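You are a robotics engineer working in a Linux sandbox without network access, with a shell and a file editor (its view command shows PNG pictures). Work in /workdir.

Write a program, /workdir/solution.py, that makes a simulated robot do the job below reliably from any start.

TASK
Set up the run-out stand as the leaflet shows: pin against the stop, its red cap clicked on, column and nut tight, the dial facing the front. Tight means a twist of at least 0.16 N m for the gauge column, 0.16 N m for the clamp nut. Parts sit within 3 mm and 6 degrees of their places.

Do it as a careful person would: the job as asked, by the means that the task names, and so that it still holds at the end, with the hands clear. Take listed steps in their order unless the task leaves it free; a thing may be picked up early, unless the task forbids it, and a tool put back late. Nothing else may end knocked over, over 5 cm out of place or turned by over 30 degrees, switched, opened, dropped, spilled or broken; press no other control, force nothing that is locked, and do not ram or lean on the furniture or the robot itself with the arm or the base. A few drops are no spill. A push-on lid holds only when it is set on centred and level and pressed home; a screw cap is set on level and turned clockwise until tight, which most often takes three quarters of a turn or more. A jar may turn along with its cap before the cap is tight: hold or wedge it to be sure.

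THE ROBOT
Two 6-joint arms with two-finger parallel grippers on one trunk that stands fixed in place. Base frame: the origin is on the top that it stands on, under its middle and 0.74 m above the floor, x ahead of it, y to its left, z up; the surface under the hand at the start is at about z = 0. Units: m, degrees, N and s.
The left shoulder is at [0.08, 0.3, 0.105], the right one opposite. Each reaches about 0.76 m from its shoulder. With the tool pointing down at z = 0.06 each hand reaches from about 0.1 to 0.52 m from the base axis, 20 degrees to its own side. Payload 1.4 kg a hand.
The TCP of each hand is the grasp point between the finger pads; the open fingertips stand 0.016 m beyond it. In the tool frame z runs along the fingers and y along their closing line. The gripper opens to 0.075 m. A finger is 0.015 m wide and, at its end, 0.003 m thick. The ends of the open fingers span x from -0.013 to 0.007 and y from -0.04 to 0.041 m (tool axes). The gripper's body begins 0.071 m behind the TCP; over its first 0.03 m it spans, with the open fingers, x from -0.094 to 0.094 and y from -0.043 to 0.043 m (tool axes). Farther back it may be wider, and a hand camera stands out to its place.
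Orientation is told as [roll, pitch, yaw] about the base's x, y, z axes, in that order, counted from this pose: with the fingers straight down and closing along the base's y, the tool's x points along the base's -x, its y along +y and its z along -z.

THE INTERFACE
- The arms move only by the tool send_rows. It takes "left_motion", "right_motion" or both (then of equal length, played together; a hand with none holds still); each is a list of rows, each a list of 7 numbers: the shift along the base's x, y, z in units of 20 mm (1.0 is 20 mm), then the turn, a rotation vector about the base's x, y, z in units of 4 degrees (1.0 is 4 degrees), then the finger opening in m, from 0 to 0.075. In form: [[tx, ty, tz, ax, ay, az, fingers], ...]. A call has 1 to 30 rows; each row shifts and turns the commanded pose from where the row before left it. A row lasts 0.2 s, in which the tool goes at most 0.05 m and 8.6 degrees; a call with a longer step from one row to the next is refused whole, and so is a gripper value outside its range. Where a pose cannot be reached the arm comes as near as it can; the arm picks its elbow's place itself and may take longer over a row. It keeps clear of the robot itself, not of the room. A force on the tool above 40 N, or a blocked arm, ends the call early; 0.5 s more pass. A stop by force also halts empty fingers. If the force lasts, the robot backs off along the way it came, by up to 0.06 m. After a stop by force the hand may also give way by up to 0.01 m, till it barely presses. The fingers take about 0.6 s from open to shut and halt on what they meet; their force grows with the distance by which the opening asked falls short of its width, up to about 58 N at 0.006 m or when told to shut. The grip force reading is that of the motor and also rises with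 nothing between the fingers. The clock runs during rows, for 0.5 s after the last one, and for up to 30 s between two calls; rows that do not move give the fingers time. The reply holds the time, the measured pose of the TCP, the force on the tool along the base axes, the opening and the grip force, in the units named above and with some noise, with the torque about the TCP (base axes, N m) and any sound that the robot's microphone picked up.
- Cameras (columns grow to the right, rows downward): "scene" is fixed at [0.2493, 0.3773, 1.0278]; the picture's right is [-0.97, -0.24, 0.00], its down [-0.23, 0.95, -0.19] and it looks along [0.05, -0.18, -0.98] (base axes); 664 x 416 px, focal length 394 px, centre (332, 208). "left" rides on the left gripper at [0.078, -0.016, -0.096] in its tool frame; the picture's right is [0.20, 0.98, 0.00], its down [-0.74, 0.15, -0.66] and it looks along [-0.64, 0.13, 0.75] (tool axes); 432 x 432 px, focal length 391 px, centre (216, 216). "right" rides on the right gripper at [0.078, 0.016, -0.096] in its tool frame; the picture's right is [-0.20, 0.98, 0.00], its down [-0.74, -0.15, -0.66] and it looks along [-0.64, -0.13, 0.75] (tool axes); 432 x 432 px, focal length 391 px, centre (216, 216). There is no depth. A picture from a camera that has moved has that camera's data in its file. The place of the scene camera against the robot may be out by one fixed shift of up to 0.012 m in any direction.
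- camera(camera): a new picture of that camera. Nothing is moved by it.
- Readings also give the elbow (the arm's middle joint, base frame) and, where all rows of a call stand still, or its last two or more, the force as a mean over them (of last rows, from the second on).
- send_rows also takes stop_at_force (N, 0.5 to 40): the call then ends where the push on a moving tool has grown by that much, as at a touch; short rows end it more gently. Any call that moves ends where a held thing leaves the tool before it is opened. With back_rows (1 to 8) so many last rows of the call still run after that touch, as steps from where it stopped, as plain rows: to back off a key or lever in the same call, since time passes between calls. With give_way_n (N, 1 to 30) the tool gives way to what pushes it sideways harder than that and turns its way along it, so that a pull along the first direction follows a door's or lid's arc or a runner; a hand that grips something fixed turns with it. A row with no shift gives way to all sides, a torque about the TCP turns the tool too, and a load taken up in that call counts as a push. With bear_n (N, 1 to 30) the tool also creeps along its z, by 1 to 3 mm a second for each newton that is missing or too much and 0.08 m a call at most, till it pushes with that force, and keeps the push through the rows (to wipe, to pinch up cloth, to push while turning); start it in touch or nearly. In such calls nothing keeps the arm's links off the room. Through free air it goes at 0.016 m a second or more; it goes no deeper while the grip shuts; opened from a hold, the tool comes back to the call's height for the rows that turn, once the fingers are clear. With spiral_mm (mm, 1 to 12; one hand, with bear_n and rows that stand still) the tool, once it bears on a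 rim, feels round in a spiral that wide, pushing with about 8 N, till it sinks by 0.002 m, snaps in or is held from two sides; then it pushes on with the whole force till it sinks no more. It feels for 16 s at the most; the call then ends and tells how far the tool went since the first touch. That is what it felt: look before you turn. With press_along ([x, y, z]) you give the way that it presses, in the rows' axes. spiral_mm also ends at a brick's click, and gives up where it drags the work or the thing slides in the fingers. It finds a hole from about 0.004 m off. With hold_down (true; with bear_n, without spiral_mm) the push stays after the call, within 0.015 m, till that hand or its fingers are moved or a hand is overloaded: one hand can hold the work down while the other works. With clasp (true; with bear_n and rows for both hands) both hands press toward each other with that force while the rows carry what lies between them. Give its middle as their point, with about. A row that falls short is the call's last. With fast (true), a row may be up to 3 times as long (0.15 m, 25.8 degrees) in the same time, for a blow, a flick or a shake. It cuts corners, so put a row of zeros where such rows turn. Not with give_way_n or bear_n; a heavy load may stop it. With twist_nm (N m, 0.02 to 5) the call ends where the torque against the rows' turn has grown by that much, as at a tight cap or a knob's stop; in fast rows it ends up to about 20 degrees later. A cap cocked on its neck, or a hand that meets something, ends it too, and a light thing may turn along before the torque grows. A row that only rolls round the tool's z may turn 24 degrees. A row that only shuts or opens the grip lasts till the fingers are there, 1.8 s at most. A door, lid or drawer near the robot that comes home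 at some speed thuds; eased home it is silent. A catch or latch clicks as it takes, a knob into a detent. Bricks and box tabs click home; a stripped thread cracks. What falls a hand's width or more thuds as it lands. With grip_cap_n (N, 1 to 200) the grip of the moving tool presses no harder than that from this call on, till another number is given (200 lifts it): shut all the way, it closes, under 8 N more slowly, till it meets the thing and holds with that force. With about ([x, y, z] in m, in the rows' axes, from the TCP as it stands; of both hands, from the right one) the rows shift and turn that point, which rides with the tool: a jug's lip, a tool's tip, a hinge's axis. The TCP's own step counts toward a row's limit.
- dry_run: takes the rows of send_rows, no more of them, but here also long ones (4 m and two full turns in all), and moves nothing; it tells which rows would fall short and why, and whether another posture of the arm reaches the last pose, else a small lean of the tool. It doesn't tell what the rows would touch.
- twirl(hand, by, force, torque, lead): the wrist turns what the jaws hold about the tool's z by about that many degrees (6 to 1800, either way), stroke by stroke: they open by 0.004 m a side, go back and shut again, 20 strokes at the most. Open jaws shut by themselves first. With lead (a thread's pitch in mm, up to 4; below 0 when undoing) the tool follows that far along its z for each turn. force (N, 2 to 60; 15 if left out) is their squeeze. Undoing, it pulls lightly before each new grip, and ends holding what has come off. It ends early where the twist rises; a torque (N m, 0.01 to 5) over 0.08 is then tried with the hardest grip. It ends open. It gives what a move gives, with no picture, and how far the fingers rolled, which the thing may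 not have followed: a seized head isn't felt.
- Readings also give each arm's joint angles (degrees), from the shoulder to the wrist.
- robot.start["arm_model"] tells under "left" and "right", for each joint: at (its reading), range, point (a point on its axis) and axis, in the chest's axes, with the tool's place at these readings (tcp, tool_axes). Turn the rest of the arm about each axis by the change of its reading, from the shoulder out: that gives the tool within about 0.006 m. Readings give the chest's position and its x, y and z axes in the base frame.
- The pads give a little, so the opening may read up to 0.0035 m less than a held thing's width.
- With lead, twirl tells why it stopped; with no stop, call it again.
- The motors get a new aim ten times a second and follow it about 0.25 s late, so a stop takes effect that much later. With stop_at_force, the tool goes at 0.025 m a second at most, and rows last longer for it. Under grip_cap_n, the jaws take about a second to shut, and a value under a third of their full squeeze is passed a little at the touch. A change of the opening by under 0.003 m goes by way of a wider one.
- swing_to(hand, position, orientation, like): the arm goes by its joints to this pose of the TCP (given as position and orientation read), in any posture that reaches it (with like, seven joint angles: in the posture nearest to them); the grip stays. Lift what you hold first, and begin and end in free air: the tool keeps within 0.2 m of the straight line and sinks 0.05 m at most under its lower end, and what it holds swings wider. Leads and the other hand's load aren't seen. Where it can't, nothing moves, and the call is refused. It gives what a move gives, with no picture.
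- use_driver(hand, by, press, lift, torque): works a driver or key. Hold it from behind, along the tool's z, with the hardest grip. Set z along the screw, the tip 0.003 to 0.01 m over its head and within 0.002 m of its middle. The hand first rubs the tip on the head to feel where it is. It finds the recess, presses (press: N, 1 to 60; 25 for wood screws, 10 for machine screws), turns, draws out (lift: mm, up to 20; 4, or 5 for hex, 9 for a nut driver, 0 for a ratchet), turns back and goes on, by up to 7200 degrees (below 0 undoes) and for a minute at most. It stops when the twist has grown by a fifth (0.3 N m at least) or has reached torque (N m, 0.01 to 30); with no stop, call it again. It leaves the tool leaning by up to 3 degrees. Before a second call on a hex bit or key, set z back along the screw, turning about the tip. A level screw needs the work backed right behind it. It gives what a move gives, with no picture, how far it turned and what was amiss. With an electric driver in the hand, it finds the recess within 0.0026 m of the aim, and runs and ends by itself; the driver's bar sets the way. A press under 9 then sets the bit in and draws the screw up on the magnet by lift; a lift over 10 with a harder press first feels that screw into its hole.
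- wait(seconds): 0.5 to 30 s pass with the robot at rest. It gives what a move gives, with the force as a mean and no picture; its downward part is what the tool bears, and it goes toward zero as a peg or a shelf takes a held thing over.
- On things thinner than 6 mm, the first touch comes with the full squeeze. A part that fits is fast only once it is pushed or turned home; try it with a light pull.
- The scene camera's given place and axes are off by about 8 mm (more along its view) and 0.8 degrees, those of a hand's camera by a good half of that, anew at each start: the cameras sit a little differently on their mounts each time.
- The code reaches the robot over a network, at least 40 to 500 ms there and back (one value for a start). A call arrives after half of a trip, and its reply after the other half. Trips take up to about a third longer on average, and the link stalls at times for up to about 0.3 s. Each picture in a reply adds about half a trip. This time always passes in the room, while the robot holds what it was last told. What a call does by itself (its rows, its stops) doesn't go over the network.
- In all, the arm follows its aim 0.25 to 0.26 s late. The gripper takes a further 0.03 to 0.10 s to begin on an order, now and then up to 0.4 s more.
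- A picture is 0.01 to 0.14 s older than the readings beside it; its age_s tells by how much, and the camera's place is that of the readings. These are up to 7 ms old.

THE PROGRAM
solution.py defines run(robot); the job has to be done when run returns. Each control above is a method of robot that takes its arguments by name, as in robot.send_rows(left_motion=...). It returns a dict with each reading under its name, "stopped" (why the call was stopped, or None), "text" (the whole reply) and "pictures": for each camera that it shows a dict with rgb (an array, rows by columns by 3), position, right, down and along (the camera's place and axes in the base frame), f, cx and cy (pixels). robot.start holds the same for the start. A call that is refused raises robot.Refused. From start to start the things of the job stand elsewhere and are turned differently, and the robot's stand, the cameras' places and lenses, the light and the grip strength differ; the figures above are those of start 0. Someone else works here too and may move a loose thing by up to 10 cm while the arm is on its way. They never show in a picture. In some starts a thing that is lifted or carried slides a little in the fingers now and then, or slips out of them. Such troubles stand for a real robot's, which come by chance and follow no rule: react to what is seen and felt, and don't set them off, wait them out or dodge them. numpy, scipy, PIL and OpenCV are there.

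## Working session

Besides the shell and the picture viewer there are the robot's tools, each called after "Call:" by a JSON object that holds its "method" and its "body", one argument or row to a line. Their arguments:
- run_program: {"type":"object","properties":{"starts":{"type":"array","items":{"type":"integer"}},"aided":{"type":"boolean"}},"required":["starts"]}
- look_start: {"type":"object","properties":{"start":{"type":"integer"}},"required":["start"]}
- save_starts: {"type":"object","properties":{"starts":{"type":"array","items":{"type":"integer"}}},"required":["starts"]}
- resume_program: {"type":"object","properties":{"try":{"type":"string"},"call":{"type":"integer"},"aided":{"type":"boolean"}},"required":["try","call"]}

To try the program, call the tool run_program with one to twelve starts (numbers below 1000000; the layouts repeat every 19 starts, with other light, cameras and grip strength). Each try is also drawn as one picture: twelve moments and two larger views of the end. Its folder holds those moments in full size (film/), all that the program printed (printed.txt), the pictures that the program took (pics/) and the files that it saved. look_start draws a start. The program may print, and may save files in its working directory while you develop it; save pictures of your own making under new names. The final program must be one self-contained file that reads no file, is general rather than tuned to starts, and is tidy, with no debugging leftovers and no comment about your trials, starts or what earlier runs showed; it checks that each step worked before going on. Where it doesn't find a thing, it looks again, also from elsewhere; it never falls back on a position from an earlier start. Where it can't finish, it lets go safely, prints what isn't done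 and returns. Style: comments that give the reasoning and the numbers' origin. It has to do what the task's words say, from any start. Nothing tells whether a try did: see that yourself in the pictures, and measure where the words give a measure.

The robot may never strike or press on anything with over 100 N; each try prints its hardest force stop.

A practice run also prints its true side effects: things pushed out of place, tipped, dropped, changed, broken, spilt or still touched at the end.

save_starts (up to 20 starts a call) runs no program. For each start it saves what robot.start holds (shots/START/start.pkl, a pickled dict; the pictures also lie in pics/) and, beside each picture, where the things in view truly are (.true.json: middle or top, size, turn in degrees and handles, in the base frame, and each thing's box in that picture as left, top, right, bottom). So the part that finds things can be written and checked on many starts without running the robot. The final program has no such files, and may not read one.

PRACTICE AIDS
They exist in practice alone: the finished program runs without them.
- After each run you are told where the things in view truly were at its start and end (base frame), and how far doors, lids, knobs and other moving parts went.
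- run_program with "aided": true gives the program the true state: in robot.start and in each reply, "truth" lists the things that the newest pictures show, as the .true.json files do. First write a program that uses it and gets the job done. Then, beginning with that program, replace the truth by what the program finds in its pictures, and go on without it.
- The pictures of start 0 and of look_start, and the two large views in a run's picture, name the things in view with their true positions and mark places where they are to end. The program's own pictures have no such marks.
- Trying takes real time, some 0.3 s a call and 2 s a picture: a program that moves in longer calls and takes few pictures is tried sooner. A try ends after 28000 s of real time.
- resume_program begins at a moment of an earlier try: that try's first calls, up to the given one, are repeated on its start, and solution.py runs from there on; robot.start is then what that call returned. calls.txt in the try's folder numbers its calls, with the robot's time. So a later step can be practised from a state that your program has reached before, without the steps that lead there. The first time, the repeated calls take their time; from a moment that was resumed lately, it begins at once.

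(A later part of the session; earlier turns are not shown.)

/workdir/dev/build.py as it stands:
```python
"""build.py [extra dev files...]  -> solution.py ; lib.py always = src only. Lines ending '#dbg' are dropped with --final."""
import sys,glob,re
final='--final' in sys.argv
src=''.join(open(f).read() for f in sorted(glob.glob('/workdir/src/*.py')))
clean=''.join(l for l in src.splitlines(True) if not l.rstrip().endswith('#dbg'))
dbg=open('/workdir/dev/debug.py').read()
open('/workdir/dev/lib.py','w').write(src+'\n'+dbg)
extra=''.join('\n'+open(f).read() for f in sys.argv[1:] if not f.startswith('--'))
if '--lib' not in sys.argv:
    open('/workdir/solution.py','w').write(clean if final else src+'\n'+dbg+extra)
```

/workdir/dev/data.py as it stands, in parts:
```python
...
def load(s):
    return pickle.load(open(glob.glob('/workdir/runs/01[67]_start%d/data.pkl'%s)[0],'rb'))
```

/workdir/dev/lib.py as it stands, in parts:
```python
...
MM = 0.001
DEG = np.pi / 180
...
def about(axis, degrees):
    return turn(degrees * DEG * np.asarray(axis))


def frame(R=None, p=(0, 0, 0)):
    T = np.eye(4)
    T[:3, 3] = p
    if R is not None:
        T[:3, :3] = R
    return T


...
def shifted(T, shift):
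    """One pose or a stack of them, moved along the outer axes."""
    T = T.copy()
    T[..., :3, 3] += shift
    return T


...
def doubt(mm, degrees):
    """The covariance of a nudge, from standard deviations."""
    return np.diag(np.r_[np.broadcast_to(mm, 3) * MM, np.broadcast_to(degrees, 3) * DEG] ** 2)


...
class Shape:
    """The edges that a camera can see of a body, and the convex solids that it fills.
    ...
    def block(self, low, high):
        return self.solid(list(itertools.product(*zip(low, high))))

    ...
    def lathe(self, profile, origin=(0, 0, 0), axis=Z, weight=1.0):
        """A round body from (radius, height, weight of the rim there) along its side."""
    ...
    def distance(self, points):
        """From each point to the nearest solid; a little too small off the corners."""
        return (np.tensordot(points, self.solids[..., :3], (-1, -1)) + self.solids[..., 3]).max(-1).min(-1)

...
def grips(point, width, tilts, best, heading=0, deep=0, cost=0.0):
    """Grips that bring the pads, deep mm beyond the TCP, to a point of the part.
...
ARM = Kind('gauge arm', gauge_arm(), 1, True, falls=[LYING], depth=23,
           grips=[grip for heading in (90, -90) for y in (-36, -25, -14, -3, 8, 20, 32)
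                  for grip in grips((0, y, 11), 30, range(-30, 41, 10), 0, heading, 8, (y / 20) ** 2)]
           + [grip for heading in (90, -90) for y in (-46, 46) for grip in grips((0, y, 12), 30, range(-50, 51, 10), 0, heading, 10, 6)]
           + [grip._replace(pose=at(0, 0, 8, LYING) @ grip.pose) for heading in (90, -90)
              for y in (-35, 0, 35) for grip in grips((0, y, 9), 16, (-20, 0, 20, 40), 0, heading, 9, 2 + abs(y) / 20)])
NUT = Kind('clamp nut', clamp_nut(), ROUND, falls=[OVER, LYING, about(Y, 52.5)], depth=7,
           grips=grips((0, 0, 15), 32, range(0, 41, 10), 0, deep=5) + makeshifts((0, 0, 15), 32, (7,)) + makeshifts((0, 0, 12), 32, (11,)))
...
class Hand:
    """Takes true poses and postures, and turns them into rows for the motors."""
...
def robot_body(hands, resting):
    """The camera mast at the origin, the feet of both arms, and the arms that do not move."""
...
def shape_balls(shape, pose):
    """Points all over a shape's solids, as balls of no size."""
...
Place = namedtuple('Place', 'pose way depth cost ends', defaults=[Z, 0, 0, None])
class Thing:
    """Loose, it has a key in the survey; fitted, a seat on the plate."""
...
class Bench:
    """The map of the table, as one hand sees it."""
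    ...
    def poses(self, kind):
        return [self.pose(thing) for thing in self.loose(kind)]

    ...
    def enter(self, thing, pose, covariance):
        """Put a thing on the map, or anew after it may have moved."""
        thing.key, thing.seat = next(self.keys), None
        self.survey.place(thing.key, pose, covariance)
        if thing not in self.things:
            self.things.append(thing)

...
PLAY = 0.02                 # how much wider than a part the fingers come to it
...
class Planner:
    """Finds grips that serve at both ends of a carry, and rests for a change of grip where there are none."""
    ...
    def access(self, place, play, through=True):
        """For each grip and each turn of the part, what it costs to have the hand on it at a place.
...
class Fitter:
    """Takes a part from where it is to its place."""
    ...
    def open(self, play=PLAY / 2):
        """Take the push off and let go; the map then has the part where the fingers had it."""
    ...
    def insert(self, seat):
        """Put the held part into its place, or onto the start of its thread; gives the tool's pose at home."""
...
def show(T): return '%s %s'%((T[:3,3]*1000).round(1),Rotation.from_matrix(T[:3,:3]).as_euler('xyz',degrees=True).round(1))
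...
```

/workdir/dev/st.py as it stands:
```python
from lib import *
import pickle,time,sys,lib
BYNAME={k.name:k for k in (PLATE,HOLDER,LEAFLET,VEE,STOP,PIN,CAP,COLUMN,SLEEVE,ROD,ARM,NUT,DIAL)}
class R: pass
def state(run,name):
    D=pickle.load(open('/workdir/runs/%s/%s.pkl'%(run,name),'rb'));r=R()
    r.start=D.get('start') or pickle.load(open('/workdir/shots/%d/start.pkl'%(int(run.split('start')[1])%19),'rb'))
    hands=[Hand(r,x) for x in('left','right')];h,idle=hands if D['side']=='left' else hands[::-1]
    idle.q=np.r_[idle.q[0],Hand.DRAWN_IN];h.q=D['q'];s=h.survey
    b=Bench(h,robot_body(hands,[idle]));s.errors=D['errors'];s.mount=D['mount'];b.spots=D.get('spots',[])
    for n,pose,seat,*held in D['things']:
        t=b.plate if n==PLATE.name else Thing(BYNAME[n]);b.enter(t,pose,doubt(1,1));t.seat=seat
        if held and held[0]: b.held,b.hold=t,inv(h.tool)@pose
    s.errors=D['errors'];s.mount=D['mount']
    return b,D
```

```bash
cd /workdir; cat src/g_finder.py
```

```text
# ---------------------------------------------------------------- finding things

def guesses(view, eye, kind, stances, floor, known, wanted, count=5):
    """Rough poses of a thing that lies on a level floor, where a picture shows something not yet known.

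    wanted tells for points whether the thing's middle may be there. Gives (score, pose, how rough in metres).
    """
    free = cv2.dilate(view.cover(known, inv(eye)) | view.blind, np.ones((7, 7))) == 0
    paint = (free & (view.colours == kind.colour)).astype(np.float32)
    seeds = cv2.blur(paint, (9, 9)) > 0.3
    if not floor:       # the room beyond the mat is grey too
        seeds &= cv2.blur((view.colours == MAT).astype(np.float32), (31, 31)) > 0.2
    rows, columns = np.nonzero(seeds)
    height = floor + np.mean([apply(stance, kind.middle)[2] for stance, _ in stances])
    rays = view.rays(np.c_[columns, rows]) @ eye[:3, :3].T
    spots = eye[:3, 3] + rays * ((eye[2, 3] - height) / np.maximum(-rays[:, 2:], 1e-3))
    spots = spots[wanted(spots)] if len(spots) else spots
    found = []
    while len(spots) > 8:       # patch by patch, as the outline changes with the side from which it is seen
        patch = np.linalg.norm(spots - spots[0], axis=1) < 2 * kind.radius + 0.03
        seeds, spots = spots[patch], spots[~patch]
        if len(seeds) > 8:
            found += _search_patch(view, eye, kind, stances, floor, seeds, view.field * free[..., None], paint)
    best = []
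    for guess in sorted(found, key=lambda guess: -guess[0]):
        if len(best) < count and not any(alike(kind, guess[1], other[1], 3 * guess[2]) for other in best):
            best.append(guess)
    return best


def _search_patch(view, eye, kind, stances, floor, seeds, field, paint):
    """The best place near the seeds for each stance and heading, by the picture's edges and colour."""
    to_camera, centre = inv(eye), seeds.mean(0) * [1, 1, 0] + floor * Z
    pixel = apply(to_camera, centre)[2] / view.f
    step = max(1.8 * pixel, kind.radius / 16)
    field, paint = (cv2.GaussianBlur(image, (0, 0), 0.75 * step / pixel) for image in (field, paint))
    # Steel shows its colour only in places, so the middle may lie some way from any seed.
    reach = round(0.6 * kind.radius / step)
    cells = ((seeds - centre)[:, :2] / step).round().astype(int)
    corner = cells.min(0) - reach
    grid = np.zeros(cells.max(0) - corner + reach + 1, np.uint8)
    grid[tuple((cells - corner).T)] = 1
    cells = np.argwhere(cv2.dilate(grid, cv2.getStructuringElement(cv2.MORPH_ELLIPSE, (2 * reach + 1,) * 2))) + corner
    shifts = np.c_[cells * step, np.zeros(len(cells))]
    seen_shifts = (shifts @ eye[:3, :3]).astype(np.float32)[:, None]
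    found = []
    for stance, period in stances:
        across = np.linalg.norm(apply(stance, kind.shape.edges[:, :3])[:, :2], axis=1).max()
        for heading in np.arange(0, period, 1.5 * step / across / DEG) if period > 360 / ROUND else [0]:
            pose = frame(about(Z, heading), centre) @ stance
            points, normals, weights = (a[::1 + len(a) // 90] for a in view.silhouette(kind.shape, to_camera @ pose))
            edge = apply(to_camera @ pose, points).astype(np.float32)
            inside = (0.6 * edge[::6] + 0.4 * apply(to_camera @ pose, kind.middle)).astype(np.float32)
            scores = agreement(field, view.pixels(edge + seen_shifts), normals, weights)
            scores += 0.1 * sample(paint, view.pixels(inside + seen_shifts)).mean(1)
            found.append((scores.max(), shifted(pose, shifts[scores.argmax()]), step))
    return found


def alike(kind, A, B, within):
    """Whether two poses of a thing put all its points in the same places, but for its symmetry."""
    D = inv(A) @ B @ kind.turns
    shift = np.linalg.norm(D[:, :3, :3] @ kind.middle + D[:, :3, 3] - kind.middle, axis=1)
    swing = np.sqrt(np.maximum(0, 3 - np.trace(D[:, :3, :3], axis1=1, axis2=2))) - 0.13 * (len(kind.turns) >= ROUND)
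    return (shift + kind.radius * np.maximum(swing, 0)).min() < within


def right_colours(view, kind, seen):
    """Whether a thing at a pose in the camera's frame has its own colour.

    A dial shows its white face or its dark back, the cap its plain top or its dark hole.
    """
    if kind is DIAL:
        hub = apply(seen, MM * DIAL_HUB * Z)
        front = unit(hub) @ seen[:3, 1]
        disc = apply(seen, MM * np.array([(x, -9.6 * np.sign(front), DIAL_HUB + z) for x in (-12, 12) for z in (-12, 12)]))
        if abs(front) < 0.25 or not view.shows(hub, -0.02) or sample(view.blind, view.pixels(disc)[None]).any():
            return True
        light = np.median(view.tone[(view.colours == MAT) | (view.blind == 0)])
        return (np.median(sample(view.tone, view.pixels(disc)[None])) > 0.9 * light) == (front > 0)
    if kind is CAP and abs(unit(seen[:3, 3]) @ seen[:3, 2]) > 0.5:
        open_end = seen[:3, 3] @ seen[:3, 2] > 0
        face = [(x, y, 0 if open_end else 16.6) for x, y in ((0, 0), (10, 0), (-10, 0), (0, 10), (0, -10))]
        middle, *round_it = sample(view.tone[..., 0].copy(), view.pixels(apply(seen, MM * np.array(face)))[None])[0]
        if (middle < 0.7 * np.median(round_it)) != open_end:
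            return False
    colours = view.colours[view.cover(kind.shape, seen) > view.blind]
    return kind.colour == GREY or (colours == kind.colour).sum() > 0.35 * len(colours)


def in_scene(view, kind, known, feet):
    """The best fit of a large thing in the scene camera's picture, if it is a sure one."""
    eye, fits = camera_pose(view.picture), []

    def wanted(spots):
        return (spots[:, 0] > 0) & (np.linalg.norm(spots[:, None] - feet, axis=2).min(1) < 0.3 + 1.8 * kind.radius)

    for _, pose, rough in guesses(view, eye, kind, kind.stances, 0, known, wanted, 8):
        fits.append(view.match(kind.shape, inv(eye) @ pose, doubt([rough / MM, rough / MM, 8], [0.8, 0.8, 3]),
                               Shape().fill(known, inv(eye)), 2))
    fits = [(fit.score * fit.length / (fit.length + 60), fit.pose) for fit in fits if fit]
    belief, seen = max(fits, key=lambda fit: fit[0], default=(0, None))
    log('scene', kind.name, '%.2f' % belief)  #dbg
    if belief > Bench.GOOD:
        pose = eye @ seen
        return frame(about(Z, bearing(pose[:3, 0])), pose[:3, 3] * [1, 1, 0])


# belief: the share of its edge that was found, less for a part view; pairs: of views and matches, best first.
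Fit = namedtuple('Fit', 'belief pose option pairs')


class Finder:
    """Puts things on the map, at first and again after they have moved."""
    REACH = 0.66        # farther from its foot the arm can take nothing up
    # Joints 2 to 6 for looking round with the hand well above the parts: by the foot, mid-table and far out.
    CLOSE, NEAR, FAR = DEG * np.array([-35, 100, 99, -10, 110]), Hand.DRAWN_IN, DEG * np.array([-5, 74, 99, 0, 0])

    def __init__(self, bench, middle):
        self.bench, self.hand, self.survey = bench, bench.hand, bench.survey
        self.heading = bearing(middle - self.hand.arm.foot)

    def _fit(self, view, thing, pose, covariance):
        return view.match(thing.kind.shape, inv(self.survey.camera(view.q)) @ pose,
                          covariance + self.survey.view_doubt(view.q, pose), self.bench.screens(view, [thing]), 2)

    def _best_views(self, views, thing, pose):
        """Up to three pictures that show most of a thing at a pose, and largest."""
        def worth(view):
            seen = inv(self.survey.camera(view.q)) @ pose
            if not view.shows(apply(seen, thing.kind.middle), thing.kind.radius):
                return 0
            return view.trace(thing.kind.shape, seen, self.bench.screens(view, [thing]))[2].sum() / np.linalg.norm(seen[:3, 3])

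        worths = [worth(view) for view in views]
        return [views[i] for i in np.argsort(worths)[::-1][:3] if worths[i] > 0.3 * max(worths)]

    def rank(self, thing, options, views):
        """The fits that the pictures bear out near some rough poses, best first."""
        kind, fits = thing.kind, []
        for pose, covariance in options:
            showing = self._best_views(views, thing, pose)
            first = showing and self._fit(showing[0], thing, pose, covariance)
            if not first or first.score < Bench.GOOD - 0.05:
                continue
            fitted = self.survey.camera(showing[0].q) @ first.pose
            if any(alike(kind, fitted, fit.pose, 0.002) for fit in fits):
                continue
            # The other pictures have to show it at a pose that agrees with the first.
            left = np.linalg.inv(np.linalg.inv(covariance) + 0.05 * first.H) + self.survey.view_doubt(showing[0].q, fitted)
            matches = [first] + [self._fit(view, thing, fitted, left) for view in showing[1:]]
            pairs = sorted([pair for pair in zip(showing, matches) if pair[1]], key=lambda pair: -pair[1].score)
            # A short piece of edge fits nearly anywhere, so it takes a good part of the whole to convince.
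            found = sum(m.score * m.length * (1 if right_colours(view, kind, m.pose) else 0.6) for view, m in pairs)
            belief = found / (sum(m.length for _, m in pairs) + 0.2 * View.silhouette(kind.shape, first.pose)[2].sum())
            belief -= 0.06 * sum(other is thing and alike(kind, fitted, phantom, 0.008) for other, phantom in self.bench.phantoms)
            fits.append(Fit(belief - 0.03 * (fitted[2, 2] < 0.9), fitted, (pose, covariance), pairs))
        fits.sort(key=lambda fit: -fit.belief)
        log(' rank', kind.name, len(views), len(options), [round(float(fit.belief), 2) for fit in fits[:4]], fits and show(fits[0].pose))  #dbg
        return [fit for fit in fits if fit.belief > Bench.GOOD - 0.05]

    def choose(self, thing, options_in, views, least):
        """Put a thing on the map where the pictures show it; options_in gives rough poses for some pictures.

        What is faint, cut off or far away may be something else, so the hand goes and takes a closer look.
        """
        def convinces(fit, least):
            return fit.belief > least and min(np.linalg.norm(match.pose[:3, 3]) for _, match in fit.pairs) < 0.47

        def ranked(views, *options):
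            views = [self.bench.unexplained(view, thing) for view in views]
            return self.rank(thing, [*options, *options_in(views)], views)

        fits, seen = ranked(views), []
        best = fits[0] if fits and convinces(fits[0], 0.64) else None
        for fit in fits:
            middle = apply(fit.pose, thing.kind.middle)
            if not best and len(seen) < 2 and all(np.linalg.norm(middle - other) > 0.05 for other in seen):
                seen.append(middle)
                close = list(filter(None, [self.bench.inspect(middle, side, 40, 0.19 + thing.kind.radius) for side in (-40, 40)]))
                views += close
                closer = ranked(close, fit.option) if close else [fit]
                best = closer[0] if closer and convinces(closer[0], least) else None
        if best:
            (view, match), *others = best.pairs
            self.bench.enter(thing, *best.option)
            self.survey.add(thing.key, view.q, match)
            log('  found', thing.kind.name, (1000 * apply(best.pose, thing.kind.middle)).round(), 'TRUE', true(thing.kind), snap(thing.kind.name, view, [(thing.kind.shape, match.pose)]))  #dbg
            for view, _ in others:
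                self.bench.sight(view, thing)
            if thing.kind in TELLTALES and not self.bench.sunk(thing):
                self.orient(thing, best.pairs)
        return bool(best)

    def orient(self, thing, pairs):
        """Make sure which way round a part lies, if need be by a close look at each end."""
        bench, pose, reverse = self.bench, self.bench.pose(thing), TELLTALES[thing.kind][1]
        evidence, end = sum(bench.way_round(view, thing, match.pose) for view, match in pairs), TELLTALES[thing.kind][0].edges[-1, :3]
        for heading, turned in itertools.product((0, 60), (pose, pose @ reverse)):
            log('  way round', thing.kind.name, '%.1f' % evidence)  #dbg
            view = abs(evidence) < 15 and bench.inspect(apply(turned, end), heading, 25, 0.17)
            match = view and bench.sight(view, thing, bench.FAINT)
            evidence += bench.way_round(view, thing, match.pose) if match else 0
        if evidence < 0:
            bench.enter(thing, bench.pose(thing) @ reverse, doubt(2, 1))

    def on_floors(self, thing, views, stances, near, within, floors=((0, None),), lean=0.3):
        """Rough poses of a thing that are worth a closer fit; a floor is a height and the thing that it is the top of."""
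        found, options = [], []
        for floor, under in floors:
            def wanted(spots, floor=floor, under=under):
                ok = np.linalg.norm((spots - near)[:, :2], axis=1) < within
                if under:
                    ok &= under.kind.shape.distance(apply(inv(self.bench.pose(under)), spots * [1, 1, 0] + 0.8 * floor * Z)) < 0
                return ok

            known = self.bench.obstacles([thing, under])
            for view in views:
                found += guesses(view, self.survey.camera(view.q), thing.kind, stances, floor, known, wanted, 4 + len(stances))
        for _, pose, rough in sorted(found, key=lambda guess: -guess[0]):
            if len(options) < 8 + 3 * len(stances) and not any(alike(thing.kind, pose, other, 2 * rough) for other, _ in options):
                spread = doubt([1.5 * rough / MM, 1.5 * rough / MM, 0.3 + 0.6 * lean], [lean, lean, 4])
                to_part = carried(frame(pose[:3, :3], -pose[:3, :3] @ thing.kind.middle))
                options.append((pose, to_part @ spread @ to_part.T))
        return options

    def in_holder(self, thing):
        """The poses that a part can have in its hole of the holder, whichever way round that stands."""
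        if thing.kind not in HOLES:
            return []
        x, z = HOLES[thing.kind]
        return [(holder @ turn @ at(x, 0, z, about(Z, heading)), doubt([2, 2, 0.5], [1, 1, 8]))
                for holder in self.bench.poses(HOLDER) for turn in HOLDER.turns
                for heading in (range(0, 360, 30) if thing.kind is DIAL else [0])]

    def upright(self, thing, views, least):
        """Search for a thing that stands as it was laid out."""
        def options_in(views):
            return self.in_holder(thing) or self.on_floors(thing, views, thing.kind.stances[:1], self.hand.arm.foot, self.REACH)

        return self.choose(thing, options_in, views, least)

    def anyhow(self, thing, views, near, within, least, hints=(), lean=0.3):
        """Search for a thing that may lie on any side, on the table, the plate or the holder."""
        stances, floors = thing.kind.stances[thing.kind in HOLES:], [(0, None)]
        for kind, top in ((PLATE, SEAT), (HOLDER, HOLDER_TOP)) if thing.kind.grips else ():
            floors += [(MM * top, other) for other in self.bench.loose(kind)]

        def options_in(views):
            return [*hints, *self.in_holder(thing), *self.on_floors(thing, views, stances, near, within, floors, lean)]

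        return self.choose(thing, options_in, views, least)

    def sweep(self, posture):
        """Pictures of all the table that the arm can work on; each overlaps two thirds of the last."""
        headings, views = self.heading + np.arange(-72, 73, 18), []
        for heading in headings[::1 if self.hand.q[0] < self.heading * DEG else -1]:
            if self.bench.space().reach(np.r_[heading * DEG, posture]):
                views.append(self.bench.wide_look())
        return views

    def note_spots(self, views):
        """Where a part may be put down: bare mat in some picture, or where a part stands now."""
        bench, disc = self.bench, np.array([0.012 * r * about(Z, a)[:, 0] for r in range(4) for a in range(0, 360, 30)])
        bench.spots = [bench.pose(thing)[:3, 3] * [1, 1, 0] for thing in bench.things if thing.kind.grips and not bench.sunk(thing)]
        for r, heading in itertools.product((0.23, 0.28, 0.33), self.heading + np.arange(-90, 91, 6)):
            spot = self.hand.arm.foot + r * about(Z, heading)[:, 0]
            for view in views:
                seen = apply(inv(self.survey.camera(view.q)), spot + disc)
                if view.shows(seen[0], -0.045) and (view.colours[tuple(view.pixels(seen).astype(int).T[::-1])] == MAT).all():
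                    bench.spots.append(spot)
                    break

    def first(self):
        """Find everything, and learn the arm's errors on the way; False if the work is not for this arm."""
        bench, hand = self.bench, self.hand
        for gap in 0.02, 0.045, OPEN:
            hand.grip(gap)
            hand.seat_camera(hand.look())
        bench.unsure = Shape().block((-900, -900, 0), (900, 900, 95))       # the column is the tallest on the table
        views, scene = self.sweep(self.NEAR), bench.scene()
        if not self.upright(bench.plate, views[len(views) // 2 - 1:][:3], bench.SURE):
            views += self.sweep(self.FAR)
            if not self.upright(bench.plate, views, bench.SURE):
                return False
        if np.linalg.norm(bench.pose(bench.plate)[:3, 3] - hand.arm.foot) > 0.44:
            return False
        for view, thing in itertools.product(views, bench.loose(LEAFLET)):
            bench.sight(view, thing)
        # Large things go first, so that small ones are not taken for their corners.
        kinds = [HOLDER, STOP, SLEEVE, CAP, ARM, VEE, VEE, COLUMN, NUT, PIN, DIAL, ROD] + [LEAFLET] * (not bench.loose(LEAFLET))
        missing = [Thing(kind) for kind in kinds]
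        missing = [thing for thing in missing if thing.kind in HOLES or not self.upright(thing, views, bench.SURE)]
        for holder in bench.poses(HOLDER):
            bench.unsure.fill(Shape().block((-88, -35, 0), (88, 35, 165)), holder)
            views += filter(None, [bench.inspect(holder[:3, 3] + 0.08 * Z, heading, 55, 0.27) for heading in (-35, 35)])
        missing = [thing for thing in missing if thing.kind not in HOLES or not self.upright(thing, views, bench.GOOD - 0.05)]
        for posture in self.CLOSE, self.FAR:
            if missing:
                more = self.sweep(posture)
                missing = [thing for thing in missing if not self.upright(thing, more, bench.SURE)]
                views += more
        missing = [thing for thing in missing if not self.upright(thing, views, bench.GOOD)]
        for thing in missing:
            if thing.kind is not LEAFLET and not self.anyhow(thing, views, hand.arm.foot, self.REACH, bench.GOOD):
                self.again(thing, bench.pose(bench.plate))
        bench.unsure = Shape()
        self.calibrate(scene)
        self.note_spots(views)
        return True

    def calibrate(self, scene):
        """See the plate from seven sides, which tells the errors of all joints apart; then place the scene camera."""
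        bench = self.bench
        for heading, slant, distance, y in ((0, 35, 0.26, 0), (70, 35, 0.22, 0), (60, 55, 0.16, 20), (0, 10, 0.2, 0),
                                            (0, 60, 0.18, -33), (-60, 55, 0.16, 20), (-90, 35, 0.2, 0)):
            view = bench.inspect(apply(bench.pose(bench.plate), MM * np.array([0, y, SEAT])), heading, slant, distance)
            if view and not bench.sight(view, bench.plate):
                self.again(bench.plate, bench.pose(bench.plate))
                scene = bench.scene()
        log('errors', self.survey.errors / DEG, six(offset(self.hand.nominal, self.survey.mount)))  #dbg
        eye, plate = camera_pose(scene.picture), bench.pose(bench.plate)
        match = scene.match(PLATE.shape, inv(eye) @ plate, doubt([20, 20, 10], [0.6, 0.6, 2]), bench.solids([bench.plate], eye))
        if match and match.score > bench.SURE:
            bench.scene_eye = plate @ inv(match.pose)
        if match: log('scene eye', '%.2f' % match.score, six(offset(inv(eye) @ plate, match.pose)))  #dbg

    def again(self, thing, last, hints=()):
        """Find a thing that has been moved or has fallen: first round its last pose, then everywhere."""
        bench, near, views = self.bench, last[:3, 3] * [1, 1, 0], []
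        riders = {other: inv(last) @ bench.pose(other) for other in bench.things if thing.kind is HOLDER and bench.sunk(other)}
        riders.update({other: other.seat for other in bench.fitted() if thing is bench.plate})
        tall = max(corners[:, 2].max() for corners in thing.kind.shape.corners) if thing.kind not in HOLES else 0.03
        bench.unsure = Shape().lathe([(130, 0, 0), (130, tall / MM, 0)], near / MM)
        bench.things = [other for other in bench.things if other is not thing and other not in riders]
        for other, pose in riders.items():
            bench.unsure.fill(other.kind.shape, last @ pose)
        hints = [(pose, doubt(2.5, 3)) for pose in hints]

        def found():
            for sides in (-30, 30), (-80, 80, 0):
                views.extend(filter(None, [bench.inspect(near + 0.02 * Z, side, 35 if side else 10, 0.28) for side in sides]))
                if self.anyhow(thing, views, near, 0.17, bench.SURE, hints):
                    return True
            if self.anyhow(thing, views, near, 0.17, bench.SURE, lean=8):
                return True
            views.extend(self.sweep(self.CLOSE) + self.sweep(self.NEAR) + self.sweep(self.FAR))
            return self.anyhow(thing, views, self.hand.arm.foot, self.REACH, bench.GOOD, hints, 5)

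        try:
            if not found():
                raise Setback('the %s is not to be found' % thing.kind.name)
        finally:
            log('  truly', true(thing.kind)); keep(bench, thing, views, last, hints)  #dbg
            bench.things += riders
            bench.unsure = Shape()
        for other, pose in riders.items():
            if other.seat is None:
                self.choose(other, lambda _, other=other: self.in_holder(other), views, bench.FAINT)
```

```bash
cd /workdir; sed -n 220,414p src/e_hand.py; cat dev/t39.py
```

```text
        for a, b in itertools.combinations(corners, 2):
            points += list(np.linspace(a, b, 2 + int(np.linalg.norm(b - a) / 0.012)))
    points, kept = np.array(points), []
    far = np.linalg.norm(points - points.mean(0), axis=1)
    while len(kept) < 60 and far.max() > 0.004:
        kept.append(points[far.argmax()])
        far = np.minimum(far if len(kept) > 1 else np.inf, np.linalg.norm(points - kept[-1], axis=1))
    return np.c_[apply(pose, kept), np.zeros(len(kept))]


class Space:
    """How much room the arm has among given obstacles, and ways that keep it."""
    # The robot keeps the hand out of a tube round its upper arm and a box over its foot; sizes from dry runs.
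    ROUND_UPPER_ARM, OVER_FOOT = 0.046, [0.041, 0.108, 0.064]
    FAR = 0.04                                  # more room than this is of no interest
    TRAVEL = [0.4, 0.4, 0.3, 0.2, 0.2, 0.1]     # how far each joint moves the hand, in metres a radian

    def __init__(self, hand, obstacles, gap, load=None):
        self.hand, self.survey, self.obstacles, self.load = hand, hand.survey, obstacles, load
        self.balls = balls = hand_balls(gap, self.survey.mount)
        # Balls go in groups, and only the groups that come near a solid's box are tested against it.
        groups = np.digitize(balls[:, 2], [-0.058, -0.02]) + 3 * (balls[:, 0] > 0.02)
        self.groups = [balls[groups == group] for group in set(groups)] + ([] if load is None else [load])
        self.boxes = np.array([(corners.min(0), corners.max(0)) for corners in obstacles.corners])

    def _clearance(self, centres, radii):
        room = np.minimum((centres[..., 2] - radii).min(1), self.FAR)
        low, high = (centres - radii[:, None]).min(1), (centres + radii[:, None]).max(1)
        apart = np.maximum(self.boxes[:, 0, None] - high, low - self.boxes[:, 1, None]).max(2)
        for i in np.argsort(apart.min(1)):
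            near = (apart[i] < room) & (room > -0.03)
            if near.any():
                points, planes = centres[near], self.obstacles.solids[i]
                outside = np.maximum(self.boxes[i, 0] - points, points - self.boxes[i, 1]).max(2)
                close = outside - radii < room[near, None]
                outside[close] = np.maximum(outside[close], (points[close] @ planes[:, :3].T + planes[:, 3]).max(1))
                room[near] = np.minimum(room[near], (outside - radii).min(1))
        return room

    def room(self, q):
        """For each posture, the least distance to an obstacle or the table."""
        tool, axes, joints = self.hand.arm.chain(self.survey.true_joints(q))
        room = self._clearance(*link_balls(axes, joints))
        for balls in self.groups:
            free = room > -0.03
            if free.any():
                centres = balls[:, :3] @ tool[free, :3, :3].transpose(0, 2, 1) + tool[free, None, :3, 3]
                room[free] = np.minimum(room[free], self._clearance(centres, balls[:, 3]))
        near = (room > -0.03) & (np.linalg.norm((tool[:, :3, 3] - self.hand.arm.foot)[:, :2], axis=1) < 0.25)
        room[near] = np.minimum(room[near], self._leave(q[near]))
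        return room

    def _leave(self, q):
        """How far the hand is from where the robot, going by its readings, would not let it go."""
        arm, radii = self.hand.arm, self.balls[:, 3]
        tool, _, joints = arm.chain(q)
        centres = self.balls[:, :3] @ tool[:, :3, :3].transpose(0, 2, 1) + tool[:, None, :3, 3]
        spokes, upper = centres - joints[:, 1, None], (joints[:, 2] - joints[:, 1])[:, None]
        along = np.clip((spokes * upper).sum(2, keepdims=True) / arm.links[0] ** 2, 0, 1)
        to_arm = np.linalg.norm(spokes - along * upper, axis=2) - self.ROUND_UPPER_ARM
        to_foot = np.linalg.norm(np.maximum(abs(centres - arm.foot) - self.OVER_FOOT, 0), axis=2)
        return (np.minimum(to_arm, to_foot) - radii).min(1)

    def cost(self, poses, spare=0.008):
        """For each row of poses that the tool is to pass: 0 if easy, more if tight, inf if not possible."""
        q = self.survey.motor_joints(poses)
        margin = self.hand.arm.margin(q).min(1)
        cost, ok = np.full(len(q), np.inf), margin > 2
        for barred in self.hand.barred:
            ok &= np.linalg.norm((q - barred) * self.TRAVEL, axis=2).min(1) > 0.025
        if ok.any():
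            room = self.room(q[ok].reshape(-1, 6)).reshape(-1, q.shape[1]).min(1)
            cost[ok] = np.where(room > 0.1 * spare, 6 * np.maximum(0, 1 - room / spare) ** 2, np.inf)
            cost[ok] += 2 * np.maximum(0, 1 - margin[ok] / 10) ** 2
        return cost

    def _raised(self, q, up, inward):
        """A posture higher up and nearer to the arm's foot; the tool tilts where the wrist runs out."""
        arm = self.hand.arm
        T = shifted(arm.chain(q)[0], up * Z - inward * about(Z, q[0] / DEG)[:, 0])
        return np.clip(arm.solve(T), arm.limits[:, 0] + 3 * DEG, arm.limits[:, 1] - 3 * DEG)

    def _price(self, route, least):
        dense = np.concatenate([np.linspace(a, b, 2 + int(abs(b - a).max() / (2.5 * DEG))) for a, b in zip(route, route[1:])])
        steps = np.linalg.norm(np.diff(dense, axis=0) * self.TRAVEL, axis=1)
        way, room = np.r_[0, np.cumsum(steps)], self.room(dense)
        # The tool strays by up to a centimetre when it moves fast, less where it eases in and out.
        need = np.minimum(0.02, np.minimum(room[0] + 0.3 * way, room[-1] + 0.3 * (way[-1] - way)))
        return np.inf if room.min() < least else way[-1] + 3 * np.maximum(0, need - room).max() / 0.02

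    def _low_route(self, goal, least):
        """The cheapest way through a lattice round the direct one, where it costs to hold the load high.

        What slips out of the fingers low down lands softly and stays near.
        """
        arm, start = self.hand.arm, self.hand.q
        direct = arm.chain(np.linspace(start, goal, 3 + int(np.linalg.norm((goal - start) * self.TRAVEL) / 0.015)))[0]
        chord = (direct[-1] - direct[0])[:3, 3] + 0.002 * about(Z, start[0] / DEG)[:, 1]
        sides, ups = np.arange(-5, 6)[:, None, None] * 0.022 * unit(np.cross(Z, chord)), np.arange(-8, 13)[:, None] * 0.012 * Z
        places = direct[:, None, None, :3, 3] + sides + ups
        swing = np.angle(((places - arm.foot) @ [1, 1j, 0]) / ((direct[:, None, None, :3, 3] - arm.foot) @ [1, 1j, 0]))
        poses = np.tile(direct[:, None, None], places.shape[1:3] + (1, 1))
        poses[..., :3, 3] = places
        poses[..., :3, :3] = Rotation.from_rotvec(swing.reshape(-1, 1) * Z).as_matrix().reshape(swing.shape + (3, 3)) @ poses[..., :3, :3]
        q = np.clip(arm.solve(poses), arm.limits[:, 0] + 2 * DEG, arm.limits[:, 1] - 2 * DEG).reshape(-1, 6)
        index, room = np.arange(len(q)).reshape(swing.shape), np.zeros(len(q))
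        ends = index[[0, -1], 5, 8]
        q[ends] = start, goal
        tool = self.survey.tool(np.nan_to_num(q))
        height = (tool[:, 2, :3] @ self.load[:, :3].T).min(1) + tool[:, 2, 3]
        ok = ~np.isnan(q).any(1) & (height > 0.005) & (height < 0.07 + max(0.08, *height[ends]))
        room[ok] = np.minimum(self.room(q[ok]), height[ok] - 0.005)
        toll = 1 + height / 0.03 + 40 * np.maximum(0, 1 - room / 0.022) ** 2
        steps = [(index[tuple(slice(max(0, -d), -d if d > 0 else None) for d in step)].ravel(),
                  index[tuple(slice(max(0, d), d if d < 0 else None) for d in step)].ravel())
                 for step in itertools.product((0, 1), (-1, 0, 1), (-1, 0, 1)) if any(step)]
        a, b = np.concatenate(steps, 1)
        a, b = (end[np.minimum(room[a], room[b]) > max(least - 0.005, 0)] for end in (a, b))
        lengths = np.hypot(np.linalg.norm((tool[a] - tool[b])[:, :3, 3], axis=1), 0.1 * np.linalg.norm(q[a] - q[b], axis=1))
        graph = coo_matrix((lengths * (toll[a] + toll[b]), (a, b)), (len(q), len(q))).tocsr()
        before, nodes = dijkstra(graph, indices=ends[0], return_predecessors=True)[1], [ends[1]]
        while before[nodes[0]] >= 0:
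            nodes.insert(0, before[nodes[0]])
        route = q[nodes]
        route[1:-1] = (route[:-2] + 2 * route[1:-1] + route[2:]) / 4
        return [list(route)] if len(route) > 1 and self._price(route, least) < np.inf else []

    def routes(self, goal):
        """Lists of postures from where the arm is to the goal, the easy ones first."""
        start = self.hand.q
        least = min(0.008, *self.room(np.array([start, goal]))) - 0.002
        if self.load is not None:
            yield from self._low_route(goal, least)
        fine = 0.25 + np.linalg.norm((goal - start) * self.TRAVEL)
        heights = [self.hand.arm.chain(q)[0][2, 3] for q in (start, goal)]
        options, poor = [[start, goal]], []
        for inward, up in itertools.product((0, 0.06, 0.14), (0.02, 0.05, 0.09, 0.14, 0.2)):
            a, b = (self._raised(q, max(heights) + up - z, inward) for q, z in zip((start, goal), heights))
            first, last = (self._raised(q, min(up, 0.05), 0) for q in (start, goal))
            options += [start, a, goal], [start, b, goal], [start, a, b, goal], [start, first, a, b, last, goal]
        for route in options:
            if not np.isnan(route).any():
                price = self._price(route, least)
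                if price < fine:
                    yield route
                elif price < np.inf:
                    poor.append((price, route))
        for _, route in sorted(poor, key=lambda entry: entry[0]):
            yield route

    def reach(self, goal, speed=0.035, then=()):
        """Go to a posture by a free way, if the robot would also go on from there to further poses."""
        hand = self.hand
        if not hand.arm.margin(goal) > 1:
            return False
        if not hand.width and abs(hand.gap - hand.opening) > 0.004:     # a dry run goes by the fingers as they are
            hand.grip(hand.opening)
        # It lets a pose pass that falls a few mm short at the arm's own foot, so it is asked for more.
        then = [*then, *(shifted(T, 0.008 * unit((hand.arm.foot - T[:3, 3]) * [1, 1, 0])) for T in then[-1:])]
        for route in itertools.islice(self.routes(goal), 5 * (self.room(goal[None])[0] > 0)):
            postures = hand.paced(route, speed)
            objection = hand.objection([*postures[::-1 - len(postures) // 24][::-1], *map(self.survey.motor_joints, then)])
            if not objection:
                hand.sag *= 0.5     # it differs with the posture
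                hand.must(postures)
                hand.resume()
                return True
            log('   objection', objection[:200].replace('\n', ' '))  #dbg
            if 'no clear posture' in objection:     # it is the last pose, whatever the route
                break
        log('   no route', (goal / DEG).round())  #dbg
        hand.barred.append(goal)
        return False

    def go(self, T, speed=0.035, then=()):
        return self.reach(self.survey.motor_joints(T), speed, then)

    def viewpoints(self, target, toward, distance, below=0.2):
        """Tool poses, best first, from which the camera looks at a point from a given direction.

        below sets the point that far (as a slope) from the picture's middle, away from the fingers.
        """
        heading = bearing(target - self.hand.arm.foot)
        grid = np.array(list(itertools.product(range(-105, 106, 15), range(-50, 41, 10), (-25, 0, 25))))
        R = about(Z, heading) @ Rotation.from_euler('ZYX', grid, degrees=True).as_matrix() @ DOWN
        mount = self.survey.mount
        sight = R @ mount[:3, :3] @ unit([0, -below, 1])
        poses = np.tile(np.eye(4), (len(R), 1, 1))
        poses[:, :3, :3], poses[:, :3, 3] = R, target - distance * sight - R @ mount[:3, 3]
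        q = self.survey.motor_joints(poses)
        cost = np.arccos(np.clip(-sight @ toward, -1, 1)) / (10 * DEG) + 0.3 * abs(q - self.hand.q).sum(1)
        cost[~(self.hand.arm.margin(q) > 4)] = np.inf
        order = np.argsort(cost)[:min(60, np.isfinite(cost).sum())]
        cost = cost[order] + self.cost(poses[order, None], 0.03) * 2
        return [poses[order[i]] for i in np.argsort(cost) if cost[i] < np.inf]
from st import *
lib.log=lambda *a:0
b,D=state('025_start18','state_08_0');kind=ARM;thing=[t for t in b.things if t.kind is kind][0];F=Fitter(b)
b.things=[t for t in b.things if t.kind is not NUT]
goal=F.goal(kind,dict(STEPS)[kind]);rng=np.random.default_rng(int(sys.argv[1]))
foot=Shape().block((22,199,0),(98,401,22)).lathe([(55,0,0),(55,60,0)])
cases=[(31,122,100),(128,182,127),(74,136,105),(100,95,161),(59,143,163),(75,106,146),(84,164,143),(81,135,167),(108,181,170),(115,167,136),(75,140,140),(113,188,152)] if sys.argv[1]=='0' else []
while len(cases)<int(sys.argv[2]):
    c=(rng.uniform(20,150),rng.uniform(90,230),rng.uniform(95,175));pose=frame(about(Z,c[2]),[c[0]*MM,c[1]*MM,0])
    if foot.distance(shape_balls(kind.shape,pose)[:,:3]).min()>0.002: cases.append(c)
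for c in cases:
    pose=frame(about(Z,c[2]),[c[0]*MM,c[1]*MM,0]);out=[]
    for k in range(5):
        b.survey.poses[thing.key]=pose;pl=Planner(b,thing,kind.grips)
        least=np.array([pl.access(Place(pose),p)+3*(p<PLAY) for p in(PLAY,.35*PLAY)]).min((0,2))
        if least.min()<np.inf:
            g=(least+pl.liking).argmin();out.append('PICK n=%d cost %.1f %s'%(np.isfinite(least).sum(),least[g],show(kind.grips[g].pose)));break
        S=pl.shoves()
        if not S: out.append('STUCK');break
        d=(S[0][1]-S[0][0])[:3,3];d=d-0.011*unit(d);out.append('shove %s'%(d[:2]/MM).round());pose=shifted(pose,d)
    print(np.round(c),*out,flush=True)
```

```bash
cd /workdir; python dev/build.py --lib; cat > dev/t41.py <<'E'
from st import *
lib.log=lambda *a:0
b,D=state('029_start18','state_08_0');kind=ARM;thing=[t for t in b.things if t.kind is kind][0];F=Fitter(b)
b.things=[t for t in b.things if t.kind is not NUT]
r=R();r.start=pickle.load(open('/workdir/shots/18/start.pkl','rb'))
hands=[Hand(r,x) for x in('left','right')];hands[0].q=np.r_[40*DEG,Hand.DRAWN_IN]
b2=Bench(hands[1],robot_body(hands,[hands[0]]))
for t in b.things:
    u=b2.plate if t is b.plate else Thing(t.kind); b2.enter(u,b.pose(t),doubt(1,1)); u.seat=t.seat
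    if t is thing: thing2=u
for yaw in (100,130,155,180):
    print('yaw',yaw)
    for y in range(90,311,30):
        row=''
        for x in range(30,191,20):
            pose=frame(about(Z,yaw),[x*MM,y*MM,0])
            foot=Shape().block((45,199,0),(115,401,22)).lathe([(55,0,0),(55,60,0)])
            if foot.distance(shape_balls(kind.shape,pose)[:,:3]).min()<0.0: row+='  . ';continue
            s=''
            for bb,t,c in ((b,thing,'L'),(b2,thing2,'R')):
                bb.survey.poses[t.key]=pose;pl=Planner(bb,t,kind.grips)
                m=min((pl.access(Place(pose),p)+3*(p<PLAY)).min() for p in(PLAY,.35*PLAY))
                s+=c if m<4 else c.lower() if m<np.inf else '-'
            row+=' '+s+' '
        print('%3d'%y,row,flush=True)
E
cd tmp; time python ../dev/t41.py
```

```text
yaw 100
 90  LR  LR  LR  LR  LR  LR  LR  LR  LR 
120  LR  LR  LR  LR  LR  LR  LR  LR  LR 
150  LR  LR  LR  LR  LR  LR  LR  LR  LR 
180   .   .   .  L-  L-  L-  LR  LR  LR 
210   .   .   .   .   .   .   .   .  L- 
240   .   .   .   .   .   .   .   .  L- 
270   .   .   .   .   .   .   .   .  L- 
300   .   .   .   .   .   .   .   .  L- 
yaw 130
 90   .   .  LR  LR  LR  LR  LR  LR  LR 
120  L-  L-  LR  LR  LR  LR  LR  LR  LR 
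150  --  L-  L-  L-  LR  LR  LR  LR  LR 
180   .   .   .   .  L-  LR  LR  LR  LR 
210   .   .   .   .   .   .  L-  Lr  LR 
240   .   .   .   .   .   .   .  L-  L- 
270   .   .   .   .   .   .   .  L-  L- 
300   .   .   .   .   .   .   .  L-  L- 
yaw 155
 90   .   .  L-  LR  LR  LR  LR  LR  LR 
120  --  --  l-  LR  LR  LR  LR  LR  LR 
150   .   .   .   .  LR  LR  LR  LR  LR 
180   .   .   .   .   .  LR  LR  LR  LR 
210   .   .   .   .   .   .  LR  LR  LR 
240   .   .   .   .   .   .  Lr  LR  LR 
270   .   .   .   .   .   .   .  Lr  LR 
300   .   .   .   .   .   .   .  L-  L- 
yaw 180
 90   .   .  --  lR  LR  LR  LR  LR  LR 
120  l-  --  --  LR  LR  LR  LR  LR  LR 
150   .   .   .   .   .  LR  LR  LR  LR 
180   .   .   .   .   .  LR  LR  LR  LR 
210   .   .   .   .   .  LR  LR  LR  LR 
240   .   .   .   .   .  -R  LR  LR  LR 
270   .   .   .   .   .   .  lR  LR  LR 
300   .   .   .   .   .   .  L-  Lr  LR 
real	0m21.411s
user	0m20.732s
sys	0m0.769s
```

```bash
cd /workdir; sed -i 's/block((45,199,0),(115,401,22))/block((24,200,0),(96,400,22))/; s/range(30,191,20)/range(30,171,14)/; s/range(90,311,30)/range(100,311,20)/' dev/t41.py; cd tmp; python -c "
import sys; sys.path.insert(0,'../dev')
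from st import *
b,D=state('029_start18','state_08_0'); print(b.hand.arm.foot)"; echo "     30  44  58  72  86 100 114 128 142 156 170"; python ../dev/t41.py
```

```text
[0.06 0.3  0.  ]
     30  44  58  72  86 100 114 128 142 156 170
yaw 100
100  LR  LR  LR  LR  LR  LR  LR  LR  LR  LR  LR 
120  LR  LR  LR  LR  LR  LR  LR  LR  LR  LR  LR 
140  LR  LR  LR  LR  LR  LR  LR  LR  LR  LR  LR 
160  L-  L-  L-  L-  Lr  LR  LR  LR  LR  LR  LR 
180   .   .  L-  l-  L-  L-  L-  L-  LR  LR  LR 
200   .   .   .   .   .   .   .   .   .  L-  L- 
220   .   .   .   .   .   .   .   .   .  L-  L- 
240   .   .   .   .   .   .   .   .   .  L-  L- 
260   .   .   .   .   .   .   .   .   .  L-  L- 
280   .   .   .   .   .   .   .   .   .  L-  L- 
300   .   .   .   .   .   .   .   .   .  L-  L- 
yaw 130
100  L-  LR  LR  LR  LR  LR  LR  LR  LR  LR  LR 
120  L-  L-  L-  LR  LR  LR  LR  LR  LR  LR  LR 
140  l-  L-  L-  L-  Lr  LR  LR  LR  LR  LR  LR 
160   .   .   .  L-  L-  L-  LR  LR  LR  LR  LR 
180   .   .   .   .   .  L-  L-  Lr  LR  LR  LR 
200   .   .   .   .   .   .  L-  L-  L-  Lr  LR 
220   .   .   .   .   .   .   .   .  L-  L-  L- 
240   .   .   .   .   .   .   .   .   .  L-  L- 
260   .   .   .   .   .   .   .   .   .  L-  L- 
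280   .   .   .   .   .   .   .   .   .  L-  L- 
300   .   .   .   .   .   .   .   .   .  L-  L- 
yaw 155
100   .  --  --  L-  LR  LR  LR  LR  LR  LR  LR 
120  --  --  --  l-  LR  LR  LR  LR  LR  LR  LR 
140  --  --  --  --  L-  LR  LR  LR  LR  LR  LR 
160   .   .   .   .   .  Lr  LR  LR  LR  LR  LR 
180   .   .   .   .   .   .  LR  LR  LR  LR  LR 
200   .   .   .   .   .   .  --  LR  LR  LR  LR 
220   .   .   .   .   .   .   .  l-  Lr  LR  LR 
240   .   .   .   .   .   .   .  l-  Lr  LR  LR 
260   .   .   .   .   .   .   .   .  L-  Lr  LR 
280   .   .   .   .   .   .   .   .  L-  L-  L- 
300   .   .   .   .   .   .   .   .  L-  L-  L- 
yaw 180
100   .  --  --  -r  lR  LR  LR  LR  LR  LR  LR 
120  l-  --  --  -r  lR  LR  LR  LR  LR  LR  LR 
140  l-  --  --  -r  lR  LR  LR  LR  LR  LR  LR 
160   .   .   .   .   .   .  LR  LR  LR  LR  LR 
180   .   .   .   .   .   .  LR  LR  LR  LR  LR 
200   .   .   .   .   .   .  LR  LR  LR  LR  LR 
220   .   .   .   .   .   .  LR  LR  LR  LR  LR 
240   .   .   .   .   .   .  --  -R  lR  LR  LR 
260   .   .   .   .   .   .  --  -r  -R  LR  LR 
280   .   .   .   .   .   .  --  --  -r  LR  LR 
300   .   .   .   .   .   .  --  --  l-  L-  Lr 
```

```bash
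cd /workdir; cat > dev/t42.py <<'E'
from st import *
lib.log=lambda *a:0
b,D=state('029_start18','state_08_0');kind=ARM;thing=[t for t in b.things if t.kind is kind][0];F=Fitter(b)
print(show(b.pose(thing)))
P=b.pose(thing)
for drop in (0,1):
    if drop: b.things=[t for t in b.things if t.kind is not NUT]
    for d in ((0,0),(0,-8),(8,0),(16,0),(25,0)):
        pl=Planner(b,thing,kind.grips);pose=shifted(P,np.r_[d,0]*MM)
        m=np.array([pl.access(Place(pose),p)+3*(p<PLAY) for p in(PLAY,.35*PLAY)]).min((0,2))
        m2=np.array([pl.access(Place(pose),p,False)+3*(p<PLAY) for p in(PLAY,.35*PLAY)]).min((0,2))
        print(drop,d,np.isfinite(m).sum(),m.min(),np.isfinite(m2).sum(),show(kind.grips[m2.argmin()].pose),m2.min())
E
cd tmp; python ../dev/t42.py
```

```text
[109.9 192.2   0. ] [  0.1  -0.3 153.5]
0 (0, 0) 0 inf 1 [-0.  41.  20.7] [-180.   30.  -90.] 7.517977866120027
0 (0, -8) 1 6.47490088302699 4 [-0.  41.  20.7] [-180.   30.  -90.] 1.8977975321094236
0 (8, 0) 3 7.047658648622032 12 [  0.  -18.   17.9] [180. -30.  90.] 5.133136784109679
0 (16, 0) 16 2.702761694034042 26 [ 0.  21.4 18.9] [-180.  -10.  -90.] 1.5799027324940904
0 (25, 0) 43 0.9526352732942553 51 [  0.  -49.4  21.4] [180. -20.  90.] 0.2981840829571901
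1 (0, 0) 0 inf 1 [-0.  41.  20.7] [-180.   30.  -90.] 7.517977866120027
1 (0, -8) 1 6.47490088302699 4 [-0.  41.  20.7] [-180.   30.  -90.] 1.502949910466013
1 (8, 0) 3 4.047658648622032 12 [ 0.  33.4 18.9] [-180.  -10.  -90.] 2.3267786358325084
1 (16, 0) 19 0.260164229184356 31 [ 0. 46. 22.] [-180.    0.  -90.] 0.06670426734478303
1 (25, 0) 48 0.2309456943148089 57 [ 0. 46. 22.] [-180.    0.  -90.] 0.023547794405847484
```

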